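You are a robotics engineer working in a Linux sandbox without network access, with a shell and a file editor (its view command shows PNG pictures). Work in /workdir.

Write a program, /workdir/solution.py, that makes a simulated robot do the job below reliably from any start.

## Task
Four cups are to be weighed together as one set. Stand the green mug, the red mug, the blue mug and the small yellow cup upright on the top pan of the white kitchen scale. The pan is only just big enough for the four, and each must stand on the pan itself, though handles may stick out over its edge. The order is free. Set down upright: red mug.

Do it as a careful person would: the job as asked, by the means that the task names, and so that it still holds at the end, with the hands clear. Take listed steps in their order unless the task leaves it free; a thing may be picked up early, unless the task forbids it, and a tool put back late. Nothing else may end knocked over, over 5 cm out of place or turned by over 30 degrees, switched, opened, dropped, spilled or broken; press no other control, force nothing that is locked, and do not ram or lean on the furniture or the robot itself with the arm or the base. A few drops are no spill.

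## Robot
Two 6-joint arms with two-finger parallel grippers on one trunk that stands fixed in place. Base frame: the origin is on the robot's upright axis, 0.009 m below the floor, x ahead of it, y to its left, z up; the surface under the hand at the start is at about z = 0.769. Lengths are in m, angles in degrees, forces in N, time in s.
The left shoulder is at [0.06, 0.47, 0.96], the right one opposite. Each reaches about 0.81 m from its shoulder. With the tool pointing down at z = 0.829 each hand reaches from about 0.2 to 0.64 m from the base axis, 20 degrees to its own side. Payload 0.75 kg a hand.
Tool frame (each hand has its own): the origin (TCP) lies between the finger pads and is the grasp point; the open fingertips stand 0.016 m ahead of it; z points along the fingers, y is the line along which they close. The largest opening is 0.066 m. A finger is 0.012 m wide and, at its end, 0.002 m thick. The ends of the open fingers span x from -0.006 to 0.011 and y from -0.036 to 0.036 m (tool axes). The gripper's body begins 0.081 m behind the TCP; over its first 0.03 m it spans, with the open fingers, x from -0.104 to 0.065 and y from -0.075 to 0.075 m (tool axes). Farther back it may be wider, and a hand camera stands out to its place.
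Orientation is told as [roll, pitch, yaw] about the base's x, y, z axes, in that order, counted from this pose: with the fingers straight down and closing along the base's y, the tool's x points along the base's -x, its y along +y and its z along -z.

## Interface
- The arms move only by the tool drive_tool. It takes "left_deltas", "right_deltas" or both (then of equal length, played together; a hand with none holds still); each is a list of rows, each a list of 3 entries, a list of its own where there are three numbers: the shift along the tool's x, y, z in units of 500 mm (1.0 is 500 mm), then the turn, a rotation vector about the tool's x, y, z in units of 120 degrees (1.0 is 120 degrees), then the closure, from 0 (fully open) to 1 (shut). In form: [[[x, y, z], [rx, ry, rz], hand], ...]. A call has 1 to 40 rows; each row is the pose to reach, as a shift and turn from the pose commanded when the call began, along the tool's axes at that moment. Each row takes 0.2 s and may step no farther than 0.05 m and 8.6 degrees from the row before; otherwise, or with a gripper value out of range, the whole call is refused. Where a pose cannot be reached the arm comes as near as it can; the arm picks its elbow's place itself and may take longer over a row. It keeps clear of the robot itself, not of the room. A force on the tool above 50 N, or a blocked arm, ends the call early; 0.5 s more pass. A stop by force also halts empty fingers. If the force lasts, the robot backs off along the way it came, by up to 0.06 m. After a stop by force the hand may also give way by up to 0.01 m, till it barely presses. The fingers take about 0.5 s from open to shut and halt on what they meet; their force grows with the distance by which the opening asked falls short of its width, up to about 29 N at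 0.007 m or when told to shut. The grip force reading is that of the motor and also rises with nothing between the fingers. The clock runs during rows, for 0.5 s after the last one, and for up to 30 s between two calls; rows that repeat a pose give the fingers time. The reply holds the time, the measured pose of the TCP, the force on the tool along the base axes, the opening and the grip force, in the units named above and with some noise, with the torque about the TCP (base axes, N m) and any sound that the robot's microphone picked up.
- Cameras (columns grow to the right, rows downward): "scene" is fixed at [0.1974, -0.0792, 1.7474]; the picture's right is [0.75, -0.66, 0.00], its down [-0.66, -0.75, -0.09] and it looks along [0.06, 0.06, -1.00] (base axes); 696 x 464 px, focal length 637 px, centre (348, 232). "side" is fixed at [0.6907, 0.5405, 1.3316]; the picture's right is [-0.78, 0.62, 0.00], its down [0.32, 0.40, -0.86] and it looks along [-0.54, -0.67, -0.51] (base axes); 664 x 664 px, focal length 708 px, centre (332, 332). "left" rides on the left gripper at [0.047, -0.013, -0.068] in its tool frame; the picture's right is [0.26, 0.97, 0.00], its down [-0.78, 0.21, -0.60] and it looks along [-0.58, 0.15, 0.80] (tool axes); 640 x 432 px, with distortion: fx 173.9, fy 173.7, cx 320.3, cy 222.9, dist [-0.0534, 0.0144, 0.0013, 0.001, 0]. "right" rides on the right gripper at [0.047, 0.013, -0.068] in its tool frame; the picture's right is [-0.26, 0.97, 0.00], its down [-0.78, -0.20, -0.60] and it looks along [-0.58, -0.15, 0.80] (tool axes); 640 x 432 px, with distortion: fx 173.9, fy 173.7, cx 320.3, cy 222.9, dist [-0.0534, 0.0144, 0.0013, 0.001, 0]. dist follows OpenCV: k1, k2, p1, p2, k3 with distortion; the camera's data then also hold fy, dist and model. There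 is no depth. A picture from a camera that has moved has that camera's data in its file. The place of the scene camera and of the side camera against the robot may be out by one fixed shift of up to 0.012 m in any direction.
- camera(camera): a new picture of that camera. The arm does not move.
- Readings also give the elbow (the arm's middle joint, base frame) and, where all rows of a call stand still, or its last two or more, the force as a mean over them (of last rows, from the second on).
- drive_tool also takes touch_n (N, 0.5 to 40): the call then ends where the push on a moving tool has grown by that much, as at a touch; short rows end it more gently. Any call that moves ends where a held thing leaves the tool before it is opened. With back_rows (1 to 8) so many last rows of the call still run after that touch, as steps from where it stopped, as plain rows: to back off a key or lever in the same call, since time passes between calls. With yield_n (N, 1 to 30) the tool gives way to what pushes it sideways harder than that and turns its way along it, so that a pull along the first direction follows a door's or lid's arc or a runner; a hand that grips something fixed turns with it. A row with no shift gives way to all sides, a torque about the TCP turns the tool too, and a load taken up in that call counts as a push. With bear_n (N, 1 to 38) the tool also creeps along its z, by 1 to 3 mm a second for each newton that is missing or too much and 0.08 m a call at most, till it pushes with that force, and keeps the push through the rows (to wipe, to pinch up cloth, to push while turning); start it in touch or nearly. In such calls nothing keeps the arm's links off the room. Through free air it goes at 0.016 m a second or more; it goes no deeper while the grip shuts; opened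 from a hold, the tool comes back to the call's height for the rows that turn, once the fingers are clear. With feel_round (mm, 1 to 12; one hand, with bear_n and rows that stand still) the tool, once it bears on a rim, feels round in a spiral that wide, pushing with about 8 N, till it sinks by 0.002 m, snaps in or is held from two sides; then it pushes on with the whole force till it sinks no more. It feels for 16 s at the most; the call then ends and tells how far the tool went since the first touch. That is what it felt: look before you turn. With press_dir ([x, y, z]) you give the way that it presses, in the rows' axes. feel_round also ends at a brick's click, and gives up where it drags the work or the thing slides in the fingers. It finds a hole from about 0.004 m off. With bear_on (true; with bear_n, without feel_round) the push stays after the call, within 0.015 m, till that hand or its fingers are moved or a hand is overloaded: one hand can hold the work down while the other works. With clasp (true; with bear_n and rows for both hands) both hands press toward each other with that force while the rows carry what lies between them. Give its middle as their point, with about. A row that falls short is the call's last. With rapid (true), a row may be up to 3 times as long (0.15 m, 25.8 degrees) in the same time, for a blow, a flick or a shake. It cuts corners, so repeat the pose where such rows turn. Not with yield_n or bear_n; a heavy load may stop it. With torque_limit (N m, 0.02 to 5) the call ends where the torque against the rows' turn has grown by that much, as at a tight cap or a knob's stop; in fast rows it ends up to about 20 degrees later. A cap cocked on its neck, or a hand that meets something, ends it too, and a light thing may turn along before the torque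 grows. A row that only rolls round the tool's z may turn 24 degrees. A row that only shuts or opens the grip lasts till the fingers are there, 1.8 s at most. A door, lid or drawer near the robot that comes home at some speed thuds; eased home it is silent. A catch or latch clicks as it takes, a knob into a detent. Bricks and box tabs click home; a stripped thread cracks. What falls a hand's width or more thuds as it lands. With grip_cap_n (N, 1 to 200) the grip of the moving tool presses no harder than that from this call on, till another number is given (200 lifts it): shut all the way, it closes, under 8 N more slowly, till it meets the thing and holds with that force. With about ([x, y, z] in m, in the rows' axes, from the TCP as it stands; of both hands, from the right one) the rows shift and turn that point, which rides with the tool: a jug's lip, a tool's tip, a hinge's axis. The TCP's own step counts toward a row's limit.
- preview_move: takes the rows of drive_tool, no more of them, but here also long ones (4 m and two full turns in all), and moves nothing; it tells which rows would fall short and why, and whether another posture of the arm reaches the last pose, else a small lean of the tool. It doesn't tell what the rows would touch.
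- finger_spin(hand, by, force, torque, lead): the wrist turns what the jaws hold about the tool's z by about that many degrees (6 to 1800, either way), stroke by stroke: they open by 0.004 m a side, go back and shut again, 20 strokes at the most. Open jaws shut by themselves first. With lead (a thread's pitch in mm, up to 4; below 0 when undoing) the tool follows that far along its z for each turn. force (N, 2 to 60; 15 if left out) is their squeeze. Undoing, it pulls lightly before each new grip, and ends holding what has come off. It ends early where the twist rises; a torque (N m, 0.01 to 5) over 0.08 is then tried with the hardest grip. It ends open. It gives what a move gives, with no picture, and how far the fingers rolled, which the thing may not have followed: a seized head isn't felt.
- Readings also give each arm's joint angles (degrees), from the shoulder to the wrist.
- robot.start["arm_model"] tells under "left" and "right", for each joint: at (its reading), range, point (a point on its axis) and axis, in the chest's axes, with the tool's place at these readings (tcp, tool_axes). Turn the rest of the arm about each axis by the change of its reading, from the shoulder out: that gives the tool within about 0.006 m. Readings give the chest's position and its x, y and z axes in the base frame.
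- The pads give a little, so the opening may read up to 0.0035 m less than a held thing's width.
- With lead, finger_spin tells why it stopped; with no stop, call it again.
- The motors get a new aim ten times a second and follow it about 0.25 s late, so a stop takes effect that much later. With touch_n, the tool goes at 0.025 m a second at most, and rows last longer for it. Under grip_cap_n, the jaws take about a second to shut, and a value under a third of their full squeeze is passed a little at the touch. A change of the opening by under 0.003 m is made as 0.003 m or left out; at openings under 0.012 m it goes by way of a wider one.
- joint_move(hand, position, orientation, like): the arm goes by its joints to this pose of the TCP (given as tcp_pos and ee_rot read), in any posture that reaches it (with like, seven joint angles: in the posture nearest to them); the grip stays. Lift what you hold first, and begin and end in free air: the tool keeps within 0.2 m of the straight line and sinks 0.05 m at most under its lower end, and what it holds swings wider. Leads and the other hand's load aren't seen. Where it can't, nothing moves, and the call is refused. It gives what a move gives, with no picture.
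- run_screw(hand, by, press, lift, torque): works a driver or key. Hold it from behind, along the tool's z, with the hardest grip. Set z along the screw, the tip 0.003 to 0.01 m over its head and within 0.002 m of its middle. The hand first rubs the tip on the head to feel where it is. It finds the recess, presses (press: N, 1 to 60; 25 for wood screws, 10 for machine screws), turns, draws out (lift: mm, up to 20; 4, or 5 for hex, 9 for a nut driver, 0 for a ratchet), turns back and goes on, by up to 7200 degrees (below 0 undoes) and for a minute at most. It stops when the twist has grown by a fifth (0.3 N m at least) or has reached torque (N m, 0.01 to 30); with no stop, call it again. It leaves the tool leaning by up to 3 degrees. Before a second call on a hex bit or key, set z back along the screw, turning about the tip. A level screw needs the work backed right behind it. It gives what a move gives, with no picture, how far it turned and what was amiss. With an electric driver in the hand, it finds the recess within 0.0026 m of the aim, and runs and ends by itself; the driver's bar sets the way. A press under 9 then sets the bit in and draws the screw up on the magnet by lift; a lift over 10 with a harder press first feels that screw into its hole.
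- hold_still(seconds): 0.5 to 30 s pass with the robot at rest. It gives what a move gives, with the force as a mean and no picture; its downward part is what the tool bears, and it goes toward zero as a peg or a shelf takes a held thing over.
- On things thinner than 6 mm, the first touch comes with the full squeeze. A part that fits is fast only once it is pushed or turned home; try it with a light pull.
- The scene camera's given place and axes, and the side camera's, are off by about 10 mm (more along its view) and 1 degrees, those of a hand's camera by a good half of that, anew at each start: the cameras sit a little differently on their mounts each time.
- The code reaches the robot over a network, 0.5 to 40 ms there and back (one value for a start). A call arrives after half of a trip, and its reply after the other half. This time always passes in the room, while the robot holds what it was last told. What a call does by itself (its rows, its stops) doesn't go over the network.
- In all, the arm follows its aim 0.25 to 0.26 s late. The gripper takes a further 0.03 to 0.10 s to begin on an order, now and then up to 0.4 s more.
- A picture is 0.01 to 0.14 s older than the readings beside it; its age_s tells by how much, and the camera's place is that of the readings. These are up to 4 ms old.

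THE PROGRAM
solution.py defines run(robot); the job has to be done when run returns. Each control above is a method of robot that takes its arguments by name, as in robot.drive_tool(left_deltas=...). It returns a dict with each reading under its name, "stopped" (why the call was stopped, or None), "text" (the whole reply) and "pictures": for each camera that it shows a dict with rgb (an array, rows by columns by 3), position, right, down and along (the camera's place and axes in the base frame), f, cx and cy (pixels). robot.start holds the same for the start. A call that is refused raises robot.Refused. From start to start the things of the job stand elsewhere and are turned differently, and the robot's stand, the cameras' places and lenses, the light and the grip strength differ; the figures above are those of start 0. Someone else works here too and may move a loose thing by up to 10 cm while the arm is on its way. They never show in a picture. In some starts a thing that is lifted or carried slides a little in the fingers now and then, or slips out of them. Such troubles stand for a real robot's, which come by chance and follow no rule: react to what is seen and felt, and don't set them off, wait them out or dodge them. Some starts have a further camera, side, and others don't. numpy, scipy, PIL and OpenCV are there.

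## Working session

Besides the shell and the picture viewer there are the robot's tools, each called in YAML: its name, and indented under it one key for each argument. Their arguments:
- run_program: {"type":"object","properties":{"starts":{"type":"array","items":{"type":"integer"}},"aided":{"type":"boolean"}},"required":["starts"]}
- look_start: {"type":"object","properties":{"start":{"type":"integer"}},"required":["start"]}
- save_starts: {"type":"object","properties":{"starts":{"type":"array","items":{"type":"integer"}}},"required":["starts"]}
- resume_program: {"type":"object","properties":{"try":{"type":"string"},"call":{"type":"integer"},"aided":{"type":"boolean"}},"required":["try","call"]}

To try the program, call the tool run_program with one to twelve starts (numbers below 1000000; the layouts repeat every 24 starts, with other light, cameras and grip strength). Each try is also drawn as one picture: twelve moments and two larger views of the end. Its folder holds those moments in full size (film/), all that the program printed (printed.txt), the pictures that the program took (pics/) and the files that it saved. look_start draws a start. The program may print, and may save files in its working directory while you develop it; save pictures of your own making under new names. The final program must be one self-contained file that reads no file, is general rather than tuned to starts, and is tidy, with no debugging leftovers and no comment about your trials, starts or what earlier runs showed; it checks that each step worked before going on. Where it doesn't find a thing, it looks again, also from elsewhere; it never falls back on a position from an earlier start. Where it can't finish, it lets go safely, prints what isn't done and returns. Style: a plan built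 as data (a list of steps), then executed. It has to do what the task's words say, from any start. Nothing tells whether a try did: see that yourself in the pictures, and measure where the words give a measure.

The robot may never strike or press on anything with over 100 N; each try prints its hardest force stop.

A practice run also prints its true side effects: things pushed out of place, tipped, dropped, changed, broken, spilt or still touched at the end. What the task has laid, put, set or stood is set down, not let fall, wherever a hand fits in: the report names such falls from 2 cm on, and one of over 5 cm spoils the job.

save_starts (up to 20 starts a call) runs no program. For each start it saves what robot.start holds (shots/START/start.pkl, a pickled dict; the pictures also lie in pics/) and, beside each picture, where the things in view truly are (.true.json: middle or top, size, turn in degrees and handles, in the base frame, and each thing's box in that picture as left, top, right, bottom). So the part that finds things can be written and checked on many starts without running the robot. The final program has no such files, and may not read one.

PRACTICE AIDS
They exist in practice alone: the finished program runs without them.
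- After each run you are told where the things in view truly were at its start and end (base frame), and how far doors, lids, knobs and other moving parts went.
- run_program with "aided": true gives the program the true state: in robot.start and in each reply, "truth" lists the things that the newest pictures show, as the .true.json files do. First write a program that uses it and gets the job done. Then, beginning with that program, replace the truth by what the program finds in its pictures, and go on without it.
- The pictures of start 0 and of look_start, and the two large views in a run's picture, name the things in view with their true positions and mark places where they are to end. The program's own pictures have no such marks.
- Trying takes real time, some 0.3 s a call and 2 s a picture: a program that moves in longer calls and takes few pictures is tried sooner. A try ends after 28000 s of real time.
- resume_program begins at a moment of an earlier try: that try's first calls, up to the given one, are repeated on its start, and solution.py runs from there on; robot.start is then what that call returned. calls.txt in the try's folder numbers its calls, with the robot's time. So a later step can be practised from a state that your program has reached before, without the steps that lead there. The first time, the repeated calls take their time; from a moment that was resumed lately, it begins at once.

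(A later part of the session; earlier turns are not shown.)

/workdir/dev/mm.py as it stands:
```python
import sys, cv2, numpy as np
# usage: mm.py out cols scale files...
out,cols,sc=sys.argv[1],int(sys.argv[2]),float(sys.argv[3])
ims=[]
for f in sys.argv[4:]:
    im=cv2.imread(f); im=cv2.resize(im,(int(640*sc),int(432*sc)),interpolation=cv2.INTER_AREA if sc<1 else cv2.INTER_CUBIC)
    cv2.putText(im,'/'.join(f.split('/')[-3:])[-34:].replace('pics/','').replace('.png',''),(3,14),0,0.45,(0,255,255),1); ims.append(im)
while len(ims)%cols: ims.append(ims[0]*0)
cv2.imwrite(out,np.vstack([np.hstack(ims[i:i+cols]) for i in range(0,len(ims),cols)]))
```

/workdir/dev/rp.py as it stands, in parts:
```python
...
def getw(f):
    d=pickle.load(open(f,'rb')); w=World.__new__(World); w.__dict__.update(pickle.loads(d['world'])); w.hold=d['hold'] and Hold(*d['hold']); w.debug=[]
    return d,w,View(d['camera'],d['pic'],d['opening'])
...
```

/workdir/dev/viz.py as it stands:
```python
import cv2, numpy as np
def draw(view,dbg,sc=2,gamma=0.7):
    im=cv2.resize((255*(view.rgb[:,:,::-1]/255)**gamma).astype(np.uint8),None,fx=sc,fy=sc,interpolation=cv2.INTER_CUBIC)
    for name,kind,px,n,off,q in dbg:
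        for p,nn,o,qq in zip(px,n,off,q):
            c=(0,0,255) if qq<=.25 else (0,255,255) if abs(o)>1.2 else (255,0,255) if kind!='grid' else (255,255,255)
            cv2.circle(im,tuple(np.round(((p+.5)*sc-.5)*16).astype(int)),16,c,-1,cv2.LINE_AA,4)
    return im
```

run_program:
  starts: [21,22,23,24,26,28,30,35,40,44,45,47]
  aided: true

```text
start 21: the program ran to its end; ended at 239 s after 122 calls; force stops 0; side effects: none; picture: runs/011_start21/film.png
truly, at the start (base frame, m): weighing cup middle [0.456, 0.581, 0.789], turned -38.0 degrees; kitchen scale pan top [0.593, 0.671, 0.785], turned 52.0 degrees; rinsing mug middle [0.542, 0.476, 0.811], turned 141.0 degrees; mug middle [0.697, 0.391, 0.811], turned -38.0 degrees; mug middle [0.324, 0.685, 0.811], turned 142.0 degrees; kitchen scale middle [0.607, 0.66, 0.776], turned 52.0 degrees
truly, at the end (base frame, m): weighing cup middle [0.543, 0.662, 0.81], turned -53.0 degrees; kitchen scale pan top [0.593, 0.671, 0.785], turned 52.0 degrees; rinsing mug middle [0.597, 0.594, 0.832], turned -98.0 degrees; mug middle [0.668, 0.68, 0.832], turned 8.0 degrees; mug middle [0.583, 0.748, 0.832], turned 96.0 degrees
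truly, parts that move: kitchen scale tare button slides from 0 (shut) to 2 (open) mm: -0 at the start, -0 to -0 on the way, -0 at the end; thermometer button slides from 0 (shut) to 2 (open) mm: -0 at the start, -0 to -0 on the way, -0 at the end
All four cups stand on the pan.

start 22: the program ran to its end; ended at 292 s after 157 calls; force stops 0; side effects: none; picture: runs/011_start22/film.png
truly, at the start (base frame, m): weighing cup middle [0.511, -0.516, 0.789], turned -141.0 degrees; kitchen scale pan top [0.567, -0.67, 0.785], turned -51.0 degrees; rinsing mug middle [0.37, -0.603, 0.811], turned -141.0 degrees; mug middle [0.27, -0.708, 0.811], turned -141.0 degrees; mug middle [0.634, -0.416, 0.811], turned 127.0 degrees; kitchen scale middle [0.553, -0.681, 0.776], turned -51.0 degrees
truly, at the end (base frame, m): weighing cup middle [0.625, -0.678, 0.81], turned -179.0 degrees; kitchen scale pan top [0.567, -0.67, 0.785], turned -51.0 degrees; rinsing mug middle [0.493, -0.662, 0.832], turned 174.0 degrees; mug middle [0.559, -0.748, 0.832], turned -97.0 degrees; mug middle [0.576, -0.593, 0.832], turned 85.0 degrees
truly, parts that move: kitchen scale tare button slides from 0 (shut) to 2 (open) mm: -0 at the start, -0 to -0 on the way, -0 at the end
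Planning anew: the red cup has slid in the fingers
Planning anew: the right hand does not see the red cup
All four cups stand on the pan.

start 23: the program ran to its end; ended at 268 s after 153 calls; force stops 0; side effects: none; picture: runs/011_start23/film.png
truly, at the start (base frame, m): weighing cup middle [0.271, 0.084, 0.779], turned -85.0 degrees; kitchen scale pan top [0.43, 0.045, 0.775], turned 5.0 degrees; rinsing mug middle [0.284, -0.073, 0.801], turned -85.0 degrees; mug middle [0.314, -0.221, 0.801], turned -84.0 degrees; mug middle [0.258, 0.251, 0.801], turned 95.0 degrees; kitchen scale tare button middle [0.494, -0.054, 0.776], slid to -0.0 (shut 0.0, open 0.002); kitchen scale middle [0.432, 0.027, 0.766], turned 5.0 degrees; green bowl middle [0.616, -0.078, 0.787], turned -85.0 degrees; cutting mat middle [0.565, 0.048, 0.755], turned -85.0 degrees; ball-ended modelling tool middle [0.68, -0.193, 0.761], turned 23.0 degrees; plastic lump middle [0.589, 0.069, 0.762]; white bowl middle [0.624, 0.178, 0.787], turned -85.0 degrees; ceramic tile middle [0.613, -0.349, 0.757], turned -80.0 degrees; checked tea towel middle [0.583, 0.474, 0.765], its own corners [[0.462, 0.549, 0.757], [0.461, 0.539, 0.763], [0.456, 0.532, 0.768], [0.473, 0.552, 0.771]], 26% lying open; thermometer button middle [0.55, -0.499, 0.77], slid to -0.0 (shut 0.0, open 0.002); plastic roller middle [0.728, 0.227, 0.77], turned -94.0 degrees
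truly, at the end (base frame, m): weighing cup middle [0.385, 0.084, 0.8], turned -81.0 degrees; kitchen scale pan top [0.43, 0.045, 0.775], turned 5.0 degrees; rinsing mug middle [0.489, -0.005, 0.822], turned -42.0 degrees; mug middle [0.382, -0.014, 0.822], turned -118.0 degrees; mug middle [0.478, 0.105, 0.822], turned 53.0 degrees; thermometer button middle [0.55, -0.499, 0.77], slid to -0.0 (shut 0.0, open 0.002); probe thermometer middle [0.557, -0.584, 0.762], turned -85.0 degrees; spoon middle [0.527, 0.692, 0.762], turned -4.0 degrees; heat gun switch middle [0.635, -0.608, 0.816], slid to 0.0 (shut 0.0, open 0.01)
truly, parts that move: kitchen scale tare button slides from 0 (shut) to 2 (open) mm: -0 at the start, -0 to -0 on the way, -0 at the end; thermometer button slides from 0 (shut) to 2 (open) mm: -0 at the start, -0 to -0 on the way, -0 at the end; heat gun switch slides from 0 (shut) to 10 (open) mm: 0 at the start, 0 to 0 on the way, 0 at the end
Planning anew: the yellow cup does not stand in its corner
All four cups stand on the pan.

start 24: the program ran to its end; ended at 248 s after 139 calls; force stops 0; side effects: none; picture: runs/011_start24/film.png
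truly, at the start (base frame, m): weighing cup middle [0.325, -0.024, 0.794], turned 3.0 degrees; kitchen scale pan top [0.487, -0.035, 0.79], turned 5.0 degrees; rinsing mug middle [0.342, -0.154, 0.817], turned -85.0 degrees; mug middle [0.355, -0.304, 0.817], turned -85.0 degrees; mug middle [0.314, 0.17, 0.817], turned 95.0 degrees; kitchen scale middle [0.489, -0.053, 0.781], turned 5.0 degrees; kitchen scale tare button middle [0.551, -0.134, 0.791], slid to -0.0 (shut 0.0, open 0.002); cutting mat middle [0.622, -0.032, 0.771], turned -85.0 degrees; plastic lump middle [0.646, -0.011, 0.777]; white bowl middle [0.681, 0.099, 0.803], turned -85.0 degrees; green bowl middle [0.674, -0.158, 0.803], turned -85.0 degrees; ceramic tile middle [0.672, -0.429, 0.773], turned -80.0 degrees; ball-ended modelling tool middle [0.738, -0.272, 0.777], turned 23.0 degrees
truly, at the end (base frame, m): weighing cup middle [0.524, 0.009, 0.815], turned 22.0 degrees; kitchen scale pan top [0.487, -0.035, 0.79], turned 5.0 degrees; rinsing mug middle [0.438, -0.091, 0.838], turned -132.0 degrees; mug middle [0.545, -0.084, 0.838], turned -41.0 degrees; mug middle [0.431, 0.018, 0.838], turned 127.0 degrees
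truly, parts that move: kitchen scale tare button slides from 0 (shut) to 2 (open) mm: -0 at the start, -0 to -0 on the way, -0 at the end; thermometer button slides from 0 (shut) to 2 (open) mm: -0 at the start, -0 to -0 on the way, -0 at the end
Planning anew: the blue cup has been moved
All four cups stand on the pan.

start 26: the program ran to its end; ended at 248 s after 140 calls; force stops 0; side effects: none; picture: runs/011_start26/film.png
truly, at the start (base frame, m): weighing cup middle [0.279, 0.026, 0.777], turned -83.0 degrees; kitchen scale pan top [0.439, -0.007, 0.773], turned 7.0 degrees; rinsing mug middle [0.268, -0.11, 0.799], turned -82.0 degrees; mug middle [0.316, -0.279, 0.799], turned -83.0 degrees; mug middle [0.253, 0.171, 0.799], turned -173.0 degrees; kitchen scale tare button middle [0.506, -0.103, 0.774], slid to -0.0 (shut 0.0, open 0.002); kitchen scale middle [0.441, -0.024, 0.764], turned 7.0 degrees; green bowl middle [0.629, -0.122, 0.785], turned -83.0 degrees; cutting mat middle [0.574, 0.002, 0.753], turned -83.0 degrees; plastic lump middle [0.597, 0.024, 0.76]; white bowl middle [0.628, 0.134, 0.785], turned -83.0 degrees; ball-ended modelling tool middle [0.698, -0.235, 0.759], turned 25.0 degrees; ceramic tile middle [0.637, -0.393, 0.755], turned -78.0 degrees; wooden modelling stick middle [0.748, -0.108, 0.758], turned -59.0 degrees
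truly, at the end (base frame, m): weighing cup middle [0.477, 0.04, 0.798], turned -60.0 degrees; kitchen scale pan top [0.439, -0.007, 0.773], turned 7.0 degrees; rinsing mug middle [0.39, -0.065, 0.82], turned -131.0 degrees; mug middle [0.498, -0.056, 0.82], turned -41.0 degrees; mug middle [0.383, 0.043, 0.82], turned 137.0 degrees
truly, parts that move: kitchen scale tare button slides from 0 (shut) to 2 (open) mm: -0 at the start, -0 to -0 on the way, -0 at the end
All four cups stand on the pan.

start 28: the program ran to its end; ended at 860 s after 353 calls; force stops 0; side effects: mug tipped; green bowl was pushed out of place; ball tool was pushed out of place; picture: runs/011_start28/film.png
truly, at the start (base frame, m): weighing cup middle [0.283, 0.016, 0.787], turned -89.0 degrees; kitchen scale pan top [0.439, -0.032, 0.783], turned 1.0 degrees; rinsing mug middle [0.286, -0.142, 0.809], turned -89.0 degrees; mug middle [0.263, -0.334, 0.809], turned -88.0 degrees; mug middle [0.262, 0.163, 0.809], turned -87.0 degrees; kitchen scale tare button middle [0.496, -0.135, 0.784], slid to -0.0 (shut 0.0, open 0.002); kitchen scale middle [0.439, -0.05, 0.774], turned 1.0 degrees; green bowl middle [0.617, -0.166, 0.795], turned -89.0 degrees; ceramic tile middle [0.598, -0.437, 0.765], turned -84.0 degrees; ball-ended modelling tool middle [0.674, -0.285, 0.769], turned 19.0 degrees; cutting mat middle [0.574, -0.037, 0.763], turned -89.0 degrees; white bowl middle [0.64, 0.089, 0.795], turned -89.0 degrees; plastic lump middle [0.599, -0.018, 0.77]; thermometer button middle [0.526, -0.582, 0.778], slid to -0.0 (shut 0.0, open 0.002); probe thermometer middle [0.528, -0.668, 0.77], turned -89.0 degrees; wooden modelling stick middle [0.736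, -0.164, 0.769], turned -65.0 degrees
truly, at the end (base frame, m): weighing cup middle [0.283, 0.018, 0.787], turned -91.0 degrees; kitchen scale pan top [0.439, -0.032, 0.783], turned 1.0 degrees; rinsing mug middle [0.286, -0.142, 0.809], turned -89.0 degrees; mug middle [0.665, -0.25, 0.812], turned -58.0 degrees; mug middle [0.415, 0.116, 0.81], turned 41.0 degrees
truly, parts that move: kitchen scale tare button slides from 0 (shut) to 2 (open) mm: -0 at the start, -0 to -0 on the way, -0 at the end; thermometer button slides from 0 (shut) to 2 (open) mm: -0 at the start, -0 to -0 on the way, -0 at the end; kettle lid turns from 0 (shut) to 82 (open) degrees: -0 at the start, -0 to -0 on the way, -0 at the end; kettle switch turns from 0 (shut) to 14 (open) degrees: 0 at the start, 0 to 0 on the way, 0 at the end; banding wheel plate turns from 0 (shut) to 360 (open) degrees: -0 at the start, -0 to -0 on the way, -0 at the end
Planning anew: the red cup has slid in the fingers
Planning anew: the left arm stopped: stopped in row 10 (left hand): the held thing left the tool; the commanded pose is now the measured one
Planning anew: the left hand does not see the green cup
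Planning anew: the left hand does not see the green cup
Planning anew: the left hand does not see the green cup
Planning anew: the left hand does not see the green cup
Planning anew: the left hand does not see the green cup
Planning anew: the left hand does not see the green cup
Planning anew: the left arm cannot take the yellow cup to its place
Planning anew: the red cup does not stand in its corner
Planning anew: the red cup does not stand in its corner
Planning anew: the red cup does not stand in its corner
Not done. Not seen standing on the pan: blue, green, red, yellow

start 30: the program ran to its end; ended at 243 s after 144 calls; force stops 0; side effects: none; picture: runs/011_start30/film.png
truly, at the start (base frame, m): weighing cup middle [0.311, -0.085, 0.79], turned -89.0 degrees; kitchen scale pan top [0.475, -0.088, 0.785], turned 2.0 degrees; rinsing mug middle [0.323, -0.198, 0.812], turned -88.0 degrees; mug middle [0.328, -0.348, 0.812], turned -88.0 degrees; mug middle [0.313, 0.127, 0.812], turned 92.0 degrees; kitchen scale middle [0.476, -0.106, 0.776], turned 2.0 degrees; kitchen scale tare button middle [0.533, -0.19, 0.786], slid to -0.0 (shut 0.0, open 0.002); cutting mat middle [0.61, -0.092, 0.766], turned -88.0 degrees; plastic lump middle [0.635, -0.072, 0.772]; ceramic tile middle [0.638, -0.491, 0.768], turned -83.0 degrees; white bowl middle [0.676, 0.036, 0.798], turned -88.0 degrees; green bowl middle [0.654, -0.22, 0.798], turned -88.0 degrees; ball-ended modelling tool middle [0.712, -0.339, 0.772], turned 20.0 degrees; probe thermometer middle [0.57, -0.723, 0.772], turned -88.0 degrees
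truly, at the end (base frame, m): weighing cup middle [0.433, -0.049, 0.811], turned -71.0 degrees; kitchen scale pan top [0.475, -0.088, 0.785], turned 2.0 degrees; rinsing mug middle [0.425, -0.142, 0.833], turned -133.0 degrees; mug middle [0.53, -0.138, 0.833], turned -44.0 degrees; mug middle [0.525, -0.031, 0.833], turned 48.0 degrees; probe thermometer middle [0.57, -0.723, 0.772], turned -88.0 degrees
truly, parts that move: kitchen scale tare button slides from 0 (shut) to 2 (open) mm: -0 at the start, -0 to -0 on the way, -0 at the end; thermometer button slides from 0 (shut) to 2 (open) mm: -0 at the start, -0 to -0 on the way, -0 at the end
All four cups stand on the pan.

start 35: the program ran to its end; ended at 218 s after 125 calls; force stops 0; side effects: none; picture: runs/011_start35/film.png
truly, at the start (base frame, m): weighing cup middle [0.348, 0.09, 0.792], turned -172.0 degrees; kitchen scale pan top [0.511, 0.037, 0.788], turned 7.0 degrees; rinsing mug middle [0.358, -0.056, 0.815], turned 97.0 degrees; mug middle [0.388, -0.235, 0.815], turned -83.0 degrees; mug middle [0.331, 0.237, 0.815], turned 97.0 degrees; kitchen scale middle [0.513, 0.02, 0.779], turned 7.0 degrees; kitchen scale tare button middle [0.578, -0.059, 0.789], slid to -0.0 (shut 0.0, open 0.002); cutting mat middle [0.646, 0.046, 0.769], turned -83.0 degrees; white bowl middle [0.7, 0.178, 0.8], turned -83.0 degrees; plastic lump middle [0.669, 0.067, 0.775]
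truly, at the end (base frame, m): weighing cup middle [0.556, 0.001, 0.813], turned 165.0 degrees; kitchen scale pan top [0.511, 0.037, 0.788], turned 7.0 degrees; rinsing mug middle [0.555, 0.1, 0.836], turned 67.0 degrees; mug middle [0.462, -0.022, 0.836], turned -128.0 degrees; mug middle [0.452, 0.088, 0.836], turned 128.0 degrees
truly, parts that move: kitchen scale tare button slides from 0 (shut) to 2 (open) mm: -0 at the start, -0 to -0 on the way, -0 at the end; thermometer button slides from 0 (shut) to 2 (open) mm: -0 at the start, -0 to -0 on the way, -0 at the end
All four cups stand on the pan.

start 40: the program ran to its end; ended at 249 s after 129 calls; force stops 0; side effects: none; picture: runs/011_start40/film.png
truly, at the start (base frame, m): weighing cup middle [0.279, 0.05, 0.783], turned -84.0 degrees; kitchen scale pan top [0.439, 0.015, 0.779], turned 6.0 degrees; rinsing mug middle [0.295, -0.107, 0.805], turned -84.0 degrees; mug middle [0.307, -0.316, 0.805], turned 97.0 degrees; mug middle [0.262, 0.217, 0.805], turned 96.0 degrees; kitchen scale middle [0.44, -0.003, 0.77], turned 6.0 degrees; kitchen scale tare button middle [0.504, -0.083, 0.78], slid to -0.0 (shut 0.0, open 0.002); cutting mat middle [0.574, 0.02, 0.759], turned -84.0 degrees; plastic lump middle [0.597, 0.042, 0.766]; green bowl middle [0.627, -0.105, 0.791], turned -84.0 degrees; white bowl middle [0.63, 0.152, 0.791], turned -84.0 degrees
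truly, at the end (base frame, m): weighing cup middle [0.394, 0.052, 0.804], turned -152.0 degrees; kitchen scale pan top [0.439, 0.015, 0.779], turned 6.0 degrees; rinsing mug middle [0.493, -0.036, 0.826], turned -56.0 degrees; mug middle [0.386, -0.043, 0.826], turned -144.0 degrees; mug middle [0.483, 0.079, 0.826], turned 71.0 degrees; spoon middle [0.522, 0.664, 0.767], turned -3.0 degrees; thermometer button middle [0.57, -0.527, 0.774], slid to -0.0 (shut 0.0, open 0.002); probe thermometer middle [0.579, -0.612, 0.766], turned -84.0 degrees; slotted spoon middle [0.602, 0.601, 0.769], turned 11.0 degrees
truly, parts that move: kitchen scale tare button slides from 0 (shut) to 2 (open) mm: -0 at the start, -0 to -0 on the way, -0 at the end; thermometer button slides from 0 (shut) to 2 (open) mm: -0 at the start, -0 to -0 on the way, -0 at the end; heat gun switch slides from 0 (shut) to 10 (open) mm: 0 at the start, 0 to 0 on the way, 0 at the end
Planning anew: the right hand does not see the blue cup
All four cups stand on the pan.

start 44: the program ran to its end; ended at 234 s after 134 calls; force stops 0; side effects: none; picture: runs/011_start44/film.png
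truly, at the start (base frame, m): weighing cup middle [0.251, 0.034, 0.778], turned -177.0 degrees; kitchen scale pan top [0.443, 0.039, 0.774], turned 5.0 degrees; rinsing mug middle [0.297, -0.079, 0.8], turned -85.0 degrees; mug middle [0.309, -0.228, 0.8], turned -85.0 degrees; mug middle [0.269, 0.222, 0.8], turned 5.0 degrees; kitchen scale middle [0.444, 0.021, 0.765], turned 5.0 degrees; white bowl middle [0.637, 0.172, 0.786], turned -85.0 degrees; plastic lump middle [0.602, 0.063, 0.761]; cutting mat middle [0.578, 0.042, 0.754], turned -85.0 degrees; kitchen scale tare button middle [0.506, -0.06, 0.775], slid to -0.0 (shut 0.0, open 0.002); checked tea towel middle [0.597, 0.468, 0.764], its own corners [[0.476, 0.543, 0.756], [0.475, 0.533, 0.762], [0.47, 0.526, 0.768], [0.487, 0.547, 0.771]], 26% lying open
truly, at the end (base frame, m): weighing cup middle [0.398, 0.077, 0.799], turned -127.0 degrees; kitchen scale pan top [0.443, 0.039, 0.774], turned 5.0 degrees; rinsing mug middle [0.5, -0.009, 0.821], turned -38.0 degrees; mug middle [0.396, -0.018, 0.821], turned -116.0 degrees; mug middle [0.493, 0.097, 0.821], turned 49.0 degrees; spoon middle [0.542, 0.686, 0.762], turned -4.0 degrees
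truly, parts that move: kitchen scale tare button slides from 0 (shut) to 2 (open) mm: -0 at the start, -0 to -0 on the way, -0 at the end; heat gun switch slides from 0 (shut) to 10 (open) mm: 0 at the start, 0 to 0 on the way, 0 at the end; thermometer button slides from 0 (shut) to 2 (open) mm: -0 at the start, -0 to -0 on the way, -0 at the end
All four cups stand on the pan.

start 45: the program ran to its end; ended at 221 s after 118 calls; force stops 0; side effects: none; picture: runs/011_start45/film.png
truly, at the start (base frame, m): weighing cup middle [0.456, 0.581, 0.789], turned -38.0 degrees; kitchen scale pan top [0.593, 0.671, 0.785], turned 52.0 degrees; rinsing mug middle [0.542, 0.476, 0.811], turned 141.0 degrees; mug middle [0.697, 0.391, 0.811], turned -38.0 degrees; mug middle [0.324, 0.685, 0.811], turned 142.0 degrees
truly, at the end (base frame, m): weighing cup middle [0.533, 0.664, 0.81], turned -46.0 degrees; kitchen scale pan top [0.593, 0.671, 0.785], turned 52.0 degrees; rinsing mug middle [0.596, 0.595, 0.832], turned -98.0 degrees; mug middle [0.669, 0.679, 0.832], turned 4.0 degrees; mug middle [0.584, 0.747, 0.832], turned 96.0 degrees
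truly, parts that move: kitchen scale tare button slides from 0 (shut) to 2 (open) mm: -0 at the start, -0 to -0 on the way, -0 at the end
All four cups stand on the pan.

start 47: the program ran to its end; ended at 210 s after 121 calls; force stops 0; side effects: none; picture: runs/011_start47/film.png
truly, at the start (base frame, m): weighing cup middle [0.271, 0.084, 0.779], turned -85.0 degrees; kitchen scale pan top [0.43, 0.045, 0.775], turned 5.0 degrees; rinsing mug middle [0.285, -0.073, 0.801], turned -85.0 degrees; mug middle [0.314, -0.221, 0.801], turned -84.0 degrees; mug middle [0.258, 0.251, 0.801], turned 95.0 degrees; kitchen scale middle [0.432, 0.027, 0.766], turned 5.0 degrees; white bowl middle [0.624, 0.179, 0.787], turned -85.0 degrees; kitchen scale tare button middle [0.494, -0.054, 0.776], slid to -0.0 (shut 0.0, open 0.002); plastic lump middle [0.589, 0.069, 0.762]; cutting mat middle [0.565, 0.048, 0.755], turned -85.0 degrees; green bowl middle [0.616, -0.078, 0.787], turned -85.0 degrees; checked tea towel middle [0.583, 0.475, 0.765], its own corners [[0.462, 0.549, 0.757], [0.461, 0.539, 0.763], [0.456, 0.532, 0.768], [0.473, 0.552, 0.771]], 26% lying open; plastic roller middle [0.728, 0.227, 0.77], turned -94.0 degrees
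truly, at the end (base frame, m): weighing cup middle [0.387, 0.081, 0.8], turned -77.0 degrees; kitchen scale pan top [0.43, 0.045, 0.775], turned 5.0 degrees; rinsing mug middle [0.488, -0.005, 0.822], turned -43.0 degrees; mug middle [0.384, -0.015, 0.822], turned -117.0 degrees; mug middle [0.477, 0.106, 0.822], turned 68.0 degrees; thermometer button middle [0.551, -0.499, 0.77], slid to -0.0 (shut 0.0, open 0.002); probe thermometer middle [0.558, -0.584, 0.762], turned -85.0 degrees; spoon middle [0.527, 0.692, 0.762], turned -4.0 degrees
truly, parts that move: kitchen scale tare button slides from 0 (shut) to 2 (open) mm: -0 at the start, -0 to -0 on the way, -0 at the end; thermometer button slides from 0 (shut) to 2 (open) mm: -0 at the start, -0 to -0 on the way, -0 at the end
All four cups stand on the pan.
```

```bash
cd /workdir && grep -v "^  mv" runs/011_start28/trace.txt | cut -c1-210 | sed -n 1,135p
```

```text
put_back
clear_hands
survey
  v1 s [b158:1.0 g156:0.9 m504:0.9 r166:1.0 s250:1.0 y90:1.0] miss=
approach red 1 right 0.1
  v2 r [b144:0.8 g26:1.0 m198:0.8 r43:1.0 R80:0.9 s177:1.0 y94:0.9] miss= dT=[ 4.5 -3.7  1.8]
  v3 r [b102:1.0 g149:0.6 m168:0.7 r142:1.0 R80:0.9 s92:1.0 y41:0.5] miss= dT=[-0.8  1.8  0.4]
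  v4 r [b43:1.0 g90:1.0 m119:0.8 r129:1.0 s90:0.8 y10:0.0] miss= dT=[-0.3 -0.6 -2.1]
grip red 1 right 0.1
  v5 r [b27:1.0 g90:1.0 m96:0.8 r116:0.9 s41:1.0 y9:0.1] miss= dT=[0.2 0.1 0.3]
  v6 r [b25:1.0 g87:1.0 m82:0.7 r116:0.9 s43:1.0 y9:0.0] miss= dT=[-0.2 -0.2  0.1]
  v7 r [b17:1.0 g86:1.0 m91:0.7 r115:0.9 s39:0.9 y12:0.0] miss= dT=[ 0.1 -0.  -0.2]
  v8 r [m107:0.6 r76:1.0 s64:1.0] miss= dT=[-0.1  0.1 -0. ] held=[0.1 2.1 0.3 1.6 0.4 2.2] tilt=1.0 sc=[-183.1 -282.8  -20.6] true=[-183.3 -282.8  -22. ] 1
lift red 1 right 0.1
  v9 r [m133:0.7 r91:0.9 s84:1.0] miss= dT=[ 0.4  0.2 -1.4] held=[ 2.4  2.7 17.6 -1.2 -5.2  5.3] tilt=6.4 sc=[-190.8 -276.8   -4.7] true=[-186.5 -279.8  -15. ] 7
TROUBLE the red cup has slid in the fingers
put_back
  v10 r [m136:0.7 r91:0.9 s84:1.0] miss= dT=[-0.1  0.1 -0.2] held=[ 2.3  2.6 17.7 -1.2 -5.2  5.2] tilt=6.3 sc=[-190.7 -276.7   -4.8] true=[-186.5 -279.8  -15. ] 7
  v11 r [m145:0.7 r95:0.9 s94:1.0] miss= dT=[ 0.4 -0.1 -0.4] held=[ 1.3  2.7 20.  -0.6 -6.5  7.9] tilt=1.2 sc=[-174.5 -285.2  -13. ] true=[-173.6 -285.   -16. ] 2
  v12 r [m140:0.7 r96:1.0 s97:1.0] miss= dT=[ 0.4 -0.2 -0.4] held=[ 1.5  2.4 20.1  0.2 -5.9  7.6] tilt=1.0 sc=[-171.6 -285.6  -21. ] true=[-171.6 -286.1  -22. ] 1
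release red 1 right 0.1
  v13 r [b9:0.9 g49:0.9 m120:0.7 r123:0.9 s77:1.0] miss= dT=[ 0.4 -0.5  0.5]
  v14 r [b33:0.9 g60:0.7 m177:0.8 r107:1.0 s117:1.0 y7:0.9] miss= dT=[-0.8 -0.1  0.1]
clear_hands
survey
  v15 s [b159:1.0 g155:0.9 m495:0.9 r166:0.9 s250:1.0 y90:1.0] miss=
approach red 1 right 0.1
  v16 r [b64:1.0 g96:0.6 m157:0.8 r140:0.9 s114:1.0 y19:0.3] miss= dT=[-0.3 -0.3  1.1]
  v17 r [b56:1.0 g93:0.9 m123:0.8 r129:0.9 s83:0.8] miss= dT=[-0.1 -0.1  0. ]
grip red 1 right 0.1
  v18 r [b35:1.0 g91:1.0 m91:0.7 r115:0.9 s31:0.9] miss= dT=[-0.1  0.2  0.2]
  v19 r [m105:0.6 r75:0.9 s53:1.0] miss= dT=[-0.1 -0.   0.1] held=[ 0.1  0.6 -0.   1.4  0.6  1.5] tilt=1.1 sc=[-172.  -286.3  -20.8] true=[-171.6 -285.1  -21. ] 0
lift red 1 right 0.1
  v20 r [m119:0.6 r76:0.9 s16:1.0] miss= dT=[-0.1  0.  -0.1] held=[ 0.2  0.6 -0.3  0.8  0.1  1.7] tilt=0.9 sc=[-174.  -287.3   15.6] true=[-172.3 -287.    13. ] 2
carry red 1 right 0.1
  v21 s [b159:1.0 g155:0.9 m489:0.9 r167:0.8 s250:1.0 y90:1.0] miss= held=[ 0.2  0.6 -0.3  0.8  0.1  1.7] tilt=0.9 sc=[-174.1 -287.1   15.6] true=[-172.3 -287.    13. ] 2
  v22 r [m143:0.7 r76:1.0 s88:1.0] miss= dT=[0.4 1.1 1.6] held=[ 0.2  0.4 -0.1  0.7  0.3  1.8] tilt=0.3 sc=[ -75.6 -179.6   16.6] true=[ -76.  -179.5   15. ] 1
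  v23 r [b46:1.0 m209:0.7 r77:0.8 s101:1.0] miss= dT=[-0.3  2.  -0.2] held=[ 0.3  0.4 -0.4  0.6 -0.   2.1] tilt=0.2 sc=[ 23.3 -62.6  18.2] true=[ 23.  -62.9  17. ] 0
  v24 r [b73:1.0 m207:0.6 r77:0.9 s92:1.0] miss= dT=[-0.   0.4 -0.1] held=[ 0.3  0.3 -0.4  0.6 -0.1  2.1] tilt=0.3 sc=[ 41.3 -42.9  17.2] true=[ 41.3 -42.2  16. ] 0
set_down red 1 right 0.1
  v25 r [b68:1.0 m217:0.6 r77:0.9 s88:1.0] miss= dT=[-0.1 -0.1  0.1] held=[ 0.3  0.2 -0.3  0.7 -0.2  2.1] tilt=0.2 sc=[ 41.2 -42.8   6.2] true=[ 41.3 -43.2   5. ] 1
  v26 r [b66:1.0 m199:0.6 r77:0.9 s87:1.0] miss= dT=[-0.1  0.  -0.1] held=[ 0.3  0.2 -0.2  0.9 -0.1  2. ] tilt=0.5 sc=[ 42.1 -41.7   0.4] true=[ 41.1 -42.4   0. ] 0
release red 1 right 0.1
  v27 r [g23:1.0 m213:0.6 r114:0.8 s83:1.0 y74:0.8] miss= dT=[ 0.6 -0.4 -0.1]
  v28 r [b44:1.0 g32:1.0 m281:0.6 r136:0.8 s148:1.0 y110:0.9] miss= dT=[-0.   0.2 -0.4]
check red 1 right 0.1
survey
  v29 s [b159:1.0 g155:0.9 m485:0.9 r162:0.9 s221:1.0 y90:1.0] miss=
approach green 0 left 0.8
  v30 l [g112:0.8 L80:0.7 m177:0.9 r163:0.9 s135:1.0 y75:0.8] miss= dT=[3.5 0.6 0.5]
  v31 l [b22:1.0 g102:0.9 L80:0.2 m26:1.0 y110:0.8] miss= dT=[ 0.4  0.5 -3.1]
  v32 l [g131:0.7 y81:0.7] miss= dT=[0.2 0.  0.1]
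grip green 0 left 0.8
  v33 l [g123:0.8 y55:0.7] miss= dT=[-0.1 -0.1  0.7]
  v34 l [g84:0.7 y55:0.7] miss= dT=[0.  0.2 0. ] held=[-0.1 -1.8 -0.2 -1.4 -0.3 -1.6] tilt=1.0 sc=[-172.8  217.5  -20.5] true=[-173.5  217.   -22. ] 1
lift green 0 left 0.8
  v35 l [g85:0.7 y72:0.6] miss= dT=[ 0.   0.3 -0.2] held=[-0.  -2.  -0.3 -1.7 -0.3 -1.6] tilt=0.1 sc=[-171.7  217.3   15.6] true=[-172.5  216.    15. ] 0
carry green 0 left 0.8
  v36 s [b159:1.0 g156:0.5 m484:0.9 r162:0.9 s221:1.0 y90:1.0] miss= held=[-0.  -2.  -0.2 -1.6 -0.3 -1.6] tilt=0.1 sc=[-171.6  217.    15.5] true=[-172.5  216.    16. ] 0
  v37 l [g103:0.9 m87:1.0 r125:1.0 s69:1.0] miss= dT=[-0.6 -0.6  1.1] held=[ 3.5 -2.1 20.6  1.  -0.7 -4.9] tilt=3.4 sc=[-91.  150.1  -6.4] true=[-90.2 147.9 -11. ] 3
  v38 l [g104:0.9 m119:0.9 r141:1.0 s97:1.0] miss= dT=[ 0.4 -0.2 -0.3] held=[ 3.5 -1.9 21.   1.2 -0.7 -4.8] tilt=0.5 sc=[-92.3 151.3  13.3] true=[-94.1 151.   12. ] 1
  REPLY stopped in row 10 (left hand): the held thing left the tool; the commanded pose is now the measured one [('stopped in row 10 (left hand)', 'the held thing left the tool; the commanded pose is now the me
TROUBLE the left arm stopped: stopped in row 10 (left hand): the held thing left the tool; the commanded pose is now the measured one
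put_back
clear_hands
survey
  v39 s [b159:1.0 g138:0.1 m447:0.9 r162:0.9 s189:1.0 y90:1.0] miss=g
  v40 l [g137:0.5 L80:0.8 m128:0.9 r162:0.9 s74:0.9 y53:0.5] miss= dT=[-0.4  0.3  0.8]
approach green 0 left 0.1
  v41 l [b101:1.0 g105:0.2 L80:0.8 m236:0.9 s122:1.0 y65:0.8] miss=g dT=[-0.1 -0.7 -0.6]
  v42 l [b45:1.0 g95:0.1 m198:0.9 s76:1.0 y66:0.7] miss=g dT=[-0.3 -0.1  0.4]
TROUBLE the left hand does not see the green cup
put_back
clear_hands
survey
  v43 s [b159:1.0 g154:0.5 m455:0.9 r162:0.9 s221:1.0 y90:0.9] miss=
approach green 0 left 0.2
  v44 l [g104:0.1 m204:0.4 s67:0.7 y13:1.0] miss=g dT=[2.8 1.4 1.3]
  v45 l [g94:0.0 m154:0.4 s66:0.7 y14:1.0] miss=g dT=[-1.  -0.3  0.1]
TROUBLE the left hand does not see the green cup
put_back
clear_hands
survey
  v46 s [b159:1.0 g154:0.4 m451:0.9 r162:0.9 s221:0.9 y90:1.0] miss=g
  v47 l [g140:0.3 L80:0.8 m110:0.7 r165:0.9 s85:1.0] miss=g dT=[-1.6  0.9 -1. ]
  v48 l [b122:1.0 g123:0.3 L80:0.4 m336:0.8 s64:0.9 y110:0.9] miss=g dT=[ 1.8  0.3 -0.4]
  v49 r [b81:1.0 g133:0.4 m178:0.8 r58:1.0 R80:0.9 s158:1.0 y59:0.9] miss= dT=[-1.9 -3.7 -0. ]
approach green 0 left 0.2
  v50 l [g106:0.0 L80:0.9 m223:0.4 s62:0.6] miss=g dT=[-0.  -1.6  0.6]
  v51 l [g95:0.0 m168:0.4 s58:0.5] miss=g dT=[-0.3 -0.1  0.4]
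TROUBLE the left hand does not see the green cup
put_back
clear_hands
survey
  v52 s [b159:1.0 g156:0.3 m449:0.9 r162:0.9 s221:1.0 y90:1.0] miss=g
  v53 l [g140:0.1 L80:0.9 m106:0.6 r164:0.9 s75:0.9] miss=g dT=[-1.4  1.8 -1.1]
  v54 l [b164:1.0 g123:0.2 L80:0.4 m347:0.8 s55:0.9 y110:0.9] miss=g dT=[ 1.8  0.1 -0.5]
  v55 r [b81:1.0 g135:0.4 m182:0.8 r47:1.0 R80:0.9 s171:1.0 y60:0.8] miss= dT=[-0.5  0.1 -0.2]
approach green 0 left 0.2
  v56 l [g109:0.1 L80:0.8 m253:0.8 r170:1.0 s106:1.0 y89:0.6] miss=g dT=[-1.9 -2.  -0.2]
  v57 l [g126:0.1 m192:0.9 r170:1.0 s31:1.0 y75:0.7] miss=g dT=[-0.1 -0.2  0.6]
TROUBLE the left hand does not see the green cup
put_back
clear_hands
survey
  v58 s [b159:1.0 g156:0.3 m446:0.9 r162:0.9 s221:1.0 y90:1.0] miss=g
  v59 l [g140:0.1 L80:0.9 m108:0.6 r164:1.0 s72:1.0] miss=g dT=[0.1 1.5 0.4]
  v60 l [b164:1.0 g122:0.2 L80:0.4 m327:0.8 s54:0.9 y110:0.9] miss=g dT=[ 1.5  0.8 -0.6]
  v61 r [b81:1.0 g158:0.3 m194:0.8 r48:1.0 R80:0.9 s170:1.0 y60:0.9] miss= dT=[ 0.4 -0.2  0.1]
approach green 0 left 1.3
  v62 l [g109:0.2 L80:0.8 m286:0.4 r40:1.0 s95:0.9 y89:0.2] miss=yg dT=[-1.1 -5.6  1.3]
  v63 l [g141:0.1 m215:0.4 r28:1.0 s84:1.0] miss=g dT=[-0.3  0.3  0.2]
TROUBLE the left hand does not see the green cup
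put_back
clear_hands
survey
  v64 s [b159:1.0 m482:0.8 r162:0.9 s221:1.0 y90:0.9] miss=
  v65 l [b40:1.0 g145:0.4 L80:0.7 m181:0.8 s104:0.6 y77:0.7] miss= dT=[-2.3  0.7  0.7]
approach green 0 left 1.6
  v66 l [g110:0.2 L80:0.8 m335:0.8 s44:0.7 y80:0.3] miss=yg dT=[ 1.5  0.3 -1. ]
  v67 l [g105:0.2 m289:0.8 s31:0.9 y77:0.0] miss=yg dT=[-0.1  0.2  0.2]
TROUBLE the left hand does not see the green cup
put_back
clear_hands
survey
  v68 s [b159:1.0 m472:0.8 r162:0.9 s233:0.5 y90:0.9] miss=
  v69 l [b37:1.0 g143:0.4 L80:0.7 m197:0.8 s112:0.7 y69:0.6] miss= dT=[-2.   0.1  0.8]
approach yellow 0 left 0.0
  v70 l [b141:1.0 L80:0.5 m67:0.9 r125:1.0 s119:1.0 y90:0.9] miss= dT=[3.  0.3 0.1]
  v71 l [b11:1.0 m40:0.8 r64:1.0 s119:1.0 y99:0.6] miss= dT=[-0.5 -0.9 -0. ]
grip yellow 0 left 0.0
  v72 l [m26:0.7 r39:1.0 s58:1.0 y83:0.9] miss= dT=[ 0.2 -0.3  0.2]
  v73 l [m32:0.7 r37:1.0 s67:1.0 y63:0.9] miss= dT=[ 0.2  0.1 -0.1] held=[ 0.2 -3.5  0.9 -3.9 -0.1  2.3] tilt=4.6 sc=[-154.    51.4  -19.6] true=[-158.1   51.8  -23. ] 4
lift yellow 0 left 0.0
  v74 l [m34:0.9 r46:1.0 s61:1.0 y62:1.0] miss= dT=[-0.7 -0.3 -0.7] held=[ 0.2 -3.8  1.2 -4.7 -0.3  2.3] tilt=1.0 sc=[-154.6   50.3   14.4] true=[-156.2   49.7   15. ] 0
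```

View /workdir/runs/011_start28/film.png

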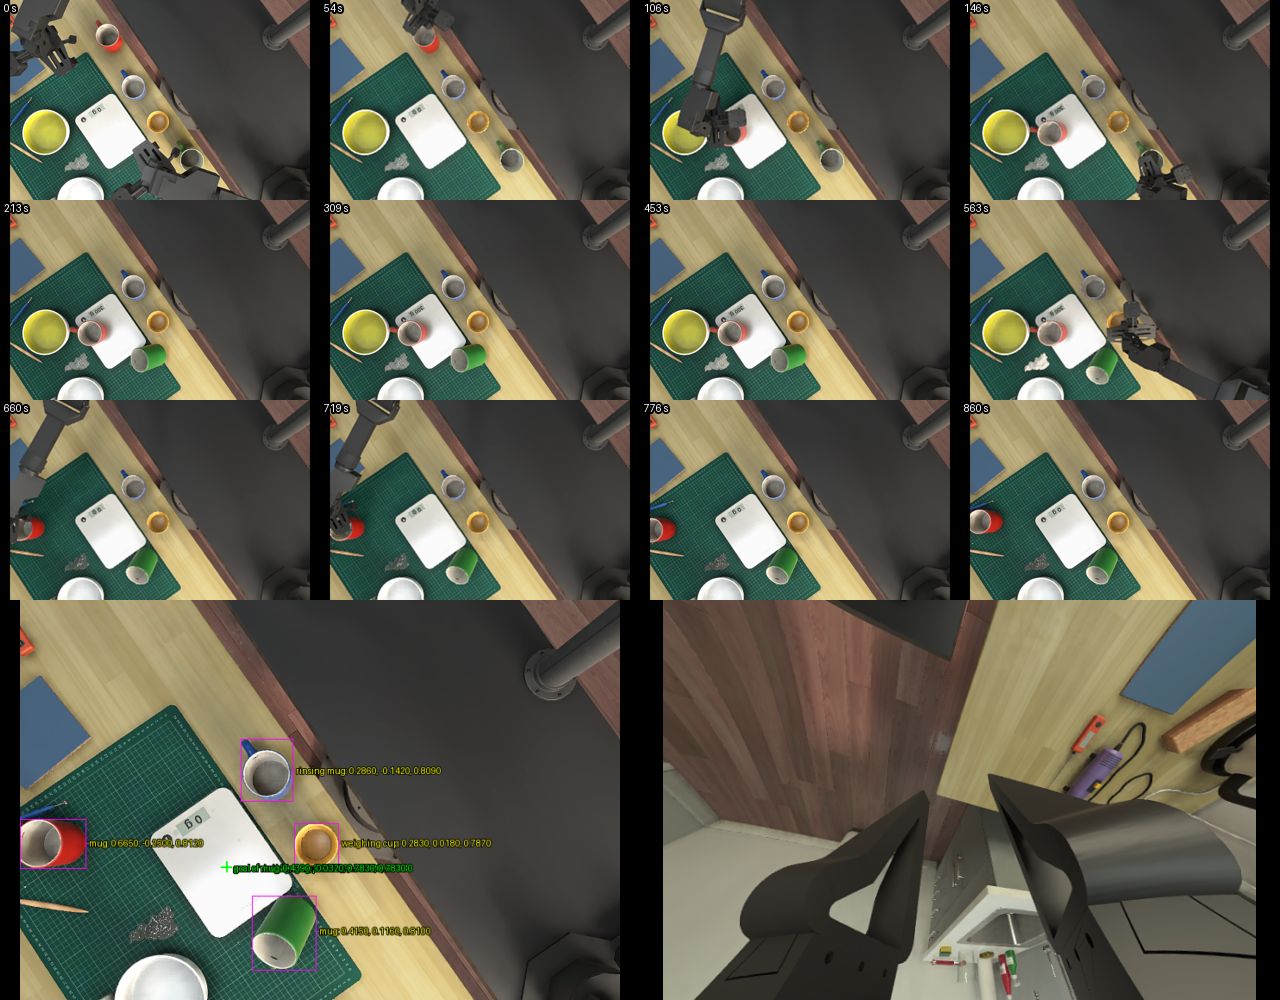

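```bash
cd /workdir && export OMP_NUM_THREADS=1; grep -v "^  mv" runs/011_start28/trace.txt | cut -c1-170 | sed -n 136,165p; cat dev/hz.py; python3 - <<'E'
import sys; sys.path.insert(0,'dev')
from rp import *
for i in list(range(39,46))+list(range(62,86)):
    d,w,v=getw(f'runs/011_start28/v{i:03d}.pkl')
    g=[t for t in d['truth'] if t['name']=='mug' and t['centre'][1]>0]
    print(i,d['camera'],w['scale']*[1e3,1e3,57.3],w['table']*1e3,w['green']*[1e3,1e3,57.3],g and (g[0]['centre'],g[0]['tilt']))
E
python3 dev/mm.py /tmp/m.png 3 0.55 runs/011_start28/v0{37,38,39,40,68,75}.jpg
```

```text
carry yellow 0 left 0.0
  v75 s [b159:0.8 m486:0.8 r162:0.9 s221:1.0 y90:0.7] miss= held=[ 0.2 -3.8  1.2 -4.7 -0.3  2.3] tilt=0.9 sc=[-154.5   50.2   14.5] true=[-156.2   49.7   15. ] 0
  v76 l [m185:0.3 r4:1.0 s111:0.5 y61:0.4] miss= dT=[-0.2  0.1 -0.4] held=[ 0.1 -3.9  1.3 -4.9 -0.7  2.5] tilt=0.5 sc=[181.5 229.8  16.2] true=[-32.4 132.9 -53. ] 43
  v77 l [m187:0.2 r4:1.0 s110:0.5 y61:0.4] miss= dT=[ 0.1 -0.1 -0.4] held=[ 0.2 -3.9  1.3 -4.8 -1.1  2.5] tilt=0.8 sc=[183.1 228.5  15.7] true=[-31.4 133.8 -53. ] 43
TROUBLE the left arm cannot take the yellow cup to its place
put_back
  v78 l [m186:0.2 r4:1.0 s109:0.5 y61:0.4] miss= dT=[ 0.1 -0.  -0.2] held=[ 0.3 -3.9  1.2 -4.7 -1.4  2.5] tilt=1.0 sc=[183.8 228.1  15.5] true=[-31.4 133.8 -53. ] 43
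  v79 l [m187:0.2 r4:1.0 s110:0.5 y61:0.4] miss= dT=[ 0.  -0.  -0.1] held=[ 0.3 -3.9  1.2 -4.7 -1.5  2.5] tilt=1.2 sc=[184.2 227.9  15.4] true=[-31.4 133.8 -53. ] 43
  v80 l [m102:0.2 r92:1.0 y62:0.8] miss= dT=[-0.9  0.6  1.2] held=[ 0.3 -3.9  1.6 -4.9 -1.3  2.4] tilt=0.4 sc=[169.7 356.7  16.3] true=[-35.2 136.8 -51. ] 41
  v81 l [m100:0.3 r46:1.0 s18:0.1 y62:1.0] miss=s dT=[-0.8 -1.1 -0. ] held=[ 0.4 -3.9  1.9 -5.  -1.5  2.3] tilt=0.4 sc=[161.8 387.8  15.7] true=[-35.2 136.8 -51. ] 41
  v82 l [m80:0.3 r34:1.0 s17:0.3 y62:0.8] miss=s dT=[-0.7 -0.2 -0.5] held=[ 0.5 -3.9  2.  -5.2 -1.7  2.2] tilt=0.2 sc=[165.2 387.4 -14.8] true=[-35.2 136.8 -51. ] 41
  v83 l [m74:0.4 r32:1.0 s15:0.7 y62:0.8] miss= dT=[0.1 1.4 0. ] held=[ 0.5 -3.9  1.9 -5.3 -1.7  2.3] tilt=0.6 sc=[167.7 387.1 -21.7] true=[-35.2 136.8 -51. ] 41
release yellow 0 left 0.0
  v84 l [m66:0.2 r31:1.0 s14:0.7 y83:0.8] miss= dT=[-0.2  0.5  0.6]
  v85 l [b91:1.0 m162:0.4 r119:1.0 s11:0.2 y90:0.9] miss= dT=[ 1.4 -0.1  0.4]
clear_hands
survey
  v86 s [b159:1.0 m674:0.6 r162:0.9 s187:0.4 y90:1.0] miss=
  v87 l [b32:1.0 g143:0.3 L80:0.7 m263:0.6 y66:0.8] miss= dT=[-1.6 -0.9  1.4]
approach red 3 right 1.0
  v88 r [m322:0.6 r133:0.8 R80:0.9 s198:0.5] miss= dT=[ 2.2  1.5 -1.1]
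  v89 r [m296:0.6 r130:1.0 s120:0.5] miss= dT=[-0.  -0.   0.5]
grip red 3 right 1.0
  v90 r [m270:0.6 r124:1.0 s66:0.7] miss= dT=[ 0.2 -0.3 -0.3]
  v91 r [m254:0.6 r129:0.9 s60:0.7] miss= dT=[-0.1 -0.1  0.3]
  v92 r [m255:0.6 r116:1.0 s52:0.5] miss= dT=[ 0.  -0.1 -0.2] held=[-0.1 -2.4  0.2 -8.7 -1.4 -6.6] tilt=3.8 sc=[129.3 144.9   2. ] true=[-35.2 136.8 -51. ] 41
lift red 3 right 1.0
  v93 r [m278:0.6 r116:1.0 s57:0.5] miss= dT=[ 0.3 -0.2 -0.1] held=[-0.1 -2.6  0.1 -8.9 -1.6 -6.6] tilt=1.0 sc=[133.  149.6  14.3] true=[-35.2 136.8 -51. ] 41
carry red 3 right 1.0
  v94 s [b159:0.8 m681:0.5 r163:0.3 s200:0.5 y90:1.0] miss= held=[-0.1 -2.6  0.1 -8.9 -1.6 -6.6] tilt=0.9 sc=[135.6 149.1  14.3] true=[-35.2 136.8 -51. ] 41
"""held state at the end of each hold"""
import re,glob,sys,numpy as np
for f in sorted(glob.glob(sys.argv[1]+'/trace.txt')):
    out=[];H=[]
    for l in list(open(f))+['approach x']:
        w=l.split()
        if w and w[0]=='approach':
            if H: H=np.array(H); out.append(f"{cup[0]}:tw{H[0,5]:.0f} dz{np.ptp(H[:,2]):.0f} dry{np.ptp(H[:,4]):.0f} n{len(H)}")
            H=[]; cup=w[1]
        m=re.search(r'v\d+ [lr] .*held=\[(.*?)\]',l)
        if m: H.append(np.array(m[1].split(),float))
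    print(f.split('/')[1],' | '.join(out))
39 scene [441.9 -49.6   1.2] [764.8] [409.5  68.5   2.6] ([0.386, 0.095, 0.81], 41)
40 left [442.  -49.7   1.2] [764.8] [409.5  68.5   2.6] ([0.386, 0.095, 0.81], 41)
41 left [442.6 -50.2   1.1] [764.8] [361.2 107.3   2.6] ([0.386, 0.095, 0.81], 41)
42 left [442.5 -50.1   1.1] [764.8] [361.1 107.3   2.6] ([0.386, 0.095, 0.81], 41)
43 scene [442.5 -50.1   1.1] [764.7] [361.1 107.3   2.6] ([0.386, 0.095, 0.81], 41)
44 left [442.5 -50.1   1.1] [764.7] [360.3 106.8 102. ] ([0.386, 0.095, 0.81], 41)
45 left [442.5 -50.1   1.1] [764.8] [360.2 106.7 102. ] ([0.386, 0.095, 0.81], 41)
62 left [442.5 -50.5   1. ] [765.] [558.1 223.2 267. ] ([0.386, 0.095, 0.81], 41)
63 left [441.2 -49.7   1.3] [765.2] [555.5 224.5 267. ] ([0.386, 0.095, 0.81], 41)
64 scene [440.9 -49.5   1.4] [765.3] [554.9 224.8 267. ] ([0.386, 0.095, 0.81], 41)
65 left [441.  -49.5   1.4] [765.4] [554.9 224.9 267. ] ([0.386, 0.095, 0.81], 41)
66 left [441.  -49.4   1.4] [765.4] [568.2 224.2 267. ] ([0.386, 0.095, 0.81], 41)
67 left [464.9 -48.8  -0.5] [765.4] [567.8 224.4 267. ] ([0.386, 0.095, 0.81], 41)
68 scene [464.9 -48.5  -0. ] [765.4] [567.8 224.4 267. ] ([0.386, 0.095, 0.81], 41)
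69 left [467.3 -48.6   1.2] [765.4] [567.7 224.3 267. ] ([0.386, 0.095, 0.81], 41)
70 left [441.1 -48.5   1.4] [765.5] [571.1 224.3 267. ] ([0.386, 0.095, 0.81], 41)
71 left [440.8 -48.7   1.5] [765.5] [571.2 224.2 267. ] ([0.386, 0.095, 0.81], 41)
72 left [440.5 -48.6   1.5] [765.6] [571.1 224.2 267. ] ([0.386, 0.095, 0.81], 41)
73 left [440.4 -48.5   1.6] [765.7] [571.1 224.2 267. ] ([0.386, 0.095, 0.81], 41)
74 left [440.4 -48.5   1.6] [765.7] [571.1 224.2 267. ] ([0.386, 0.095, 0.81], 41)
75 scene [440.3 -48.5   1.6] [765.7] [571.1 224.2 267. ] ([0.386, 0.095, 0.81], 41)
76 left [440.4 -49.    1.5] [765.7] [571.2 224.2 267. ] ([0.417, 0.113, 0.81], 43)
77 left [ 672.8 -180.8   84.4] [765.7] [571.2 224.1 267. ] ([0.418, 0.114, 0.81], 43)
78 left [ 673.4 -180.3   84.9] [765.7] [571.3 224.1 267. ] ([0.418, 0.114, 0.81], 43)
79 left [ 673.7 -180.2   85.1] [765.7] [571.3 224.1 267. ] ([0.418, 0.114, 0.81], 43)
80 left [ 674.  -180.1   85.3] [765.7] [571.3 224.1 267. ] ([0.415, 0.116, 0.81], 41)
81 left [ 674.  -180.1   85.3] [765.7] [571.2 224.1 267. ] ([0.415, 0.116, 0.81], 41)
82 left [ 674.  -180.    85.3] [765.7] [571.2 224.1 267. ] ([0.415, 0.116, 0.81], 41)
83 left [ 674.  -180.    85.3] [765.6] [571.2 224.1 267. ] ([0.415, 0.116, 0.81], 41)
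84 left [ 674.3 -179.9   85.5] [765.6] [571.2 224.2 267. ] ([0.415, 0.116, 0.81], 41)
85 left [ 674.6 -179.9   85.5] [765.6] [571.3 224.1 267. ] ([0.415, 0.116, 0.81], 41)
```

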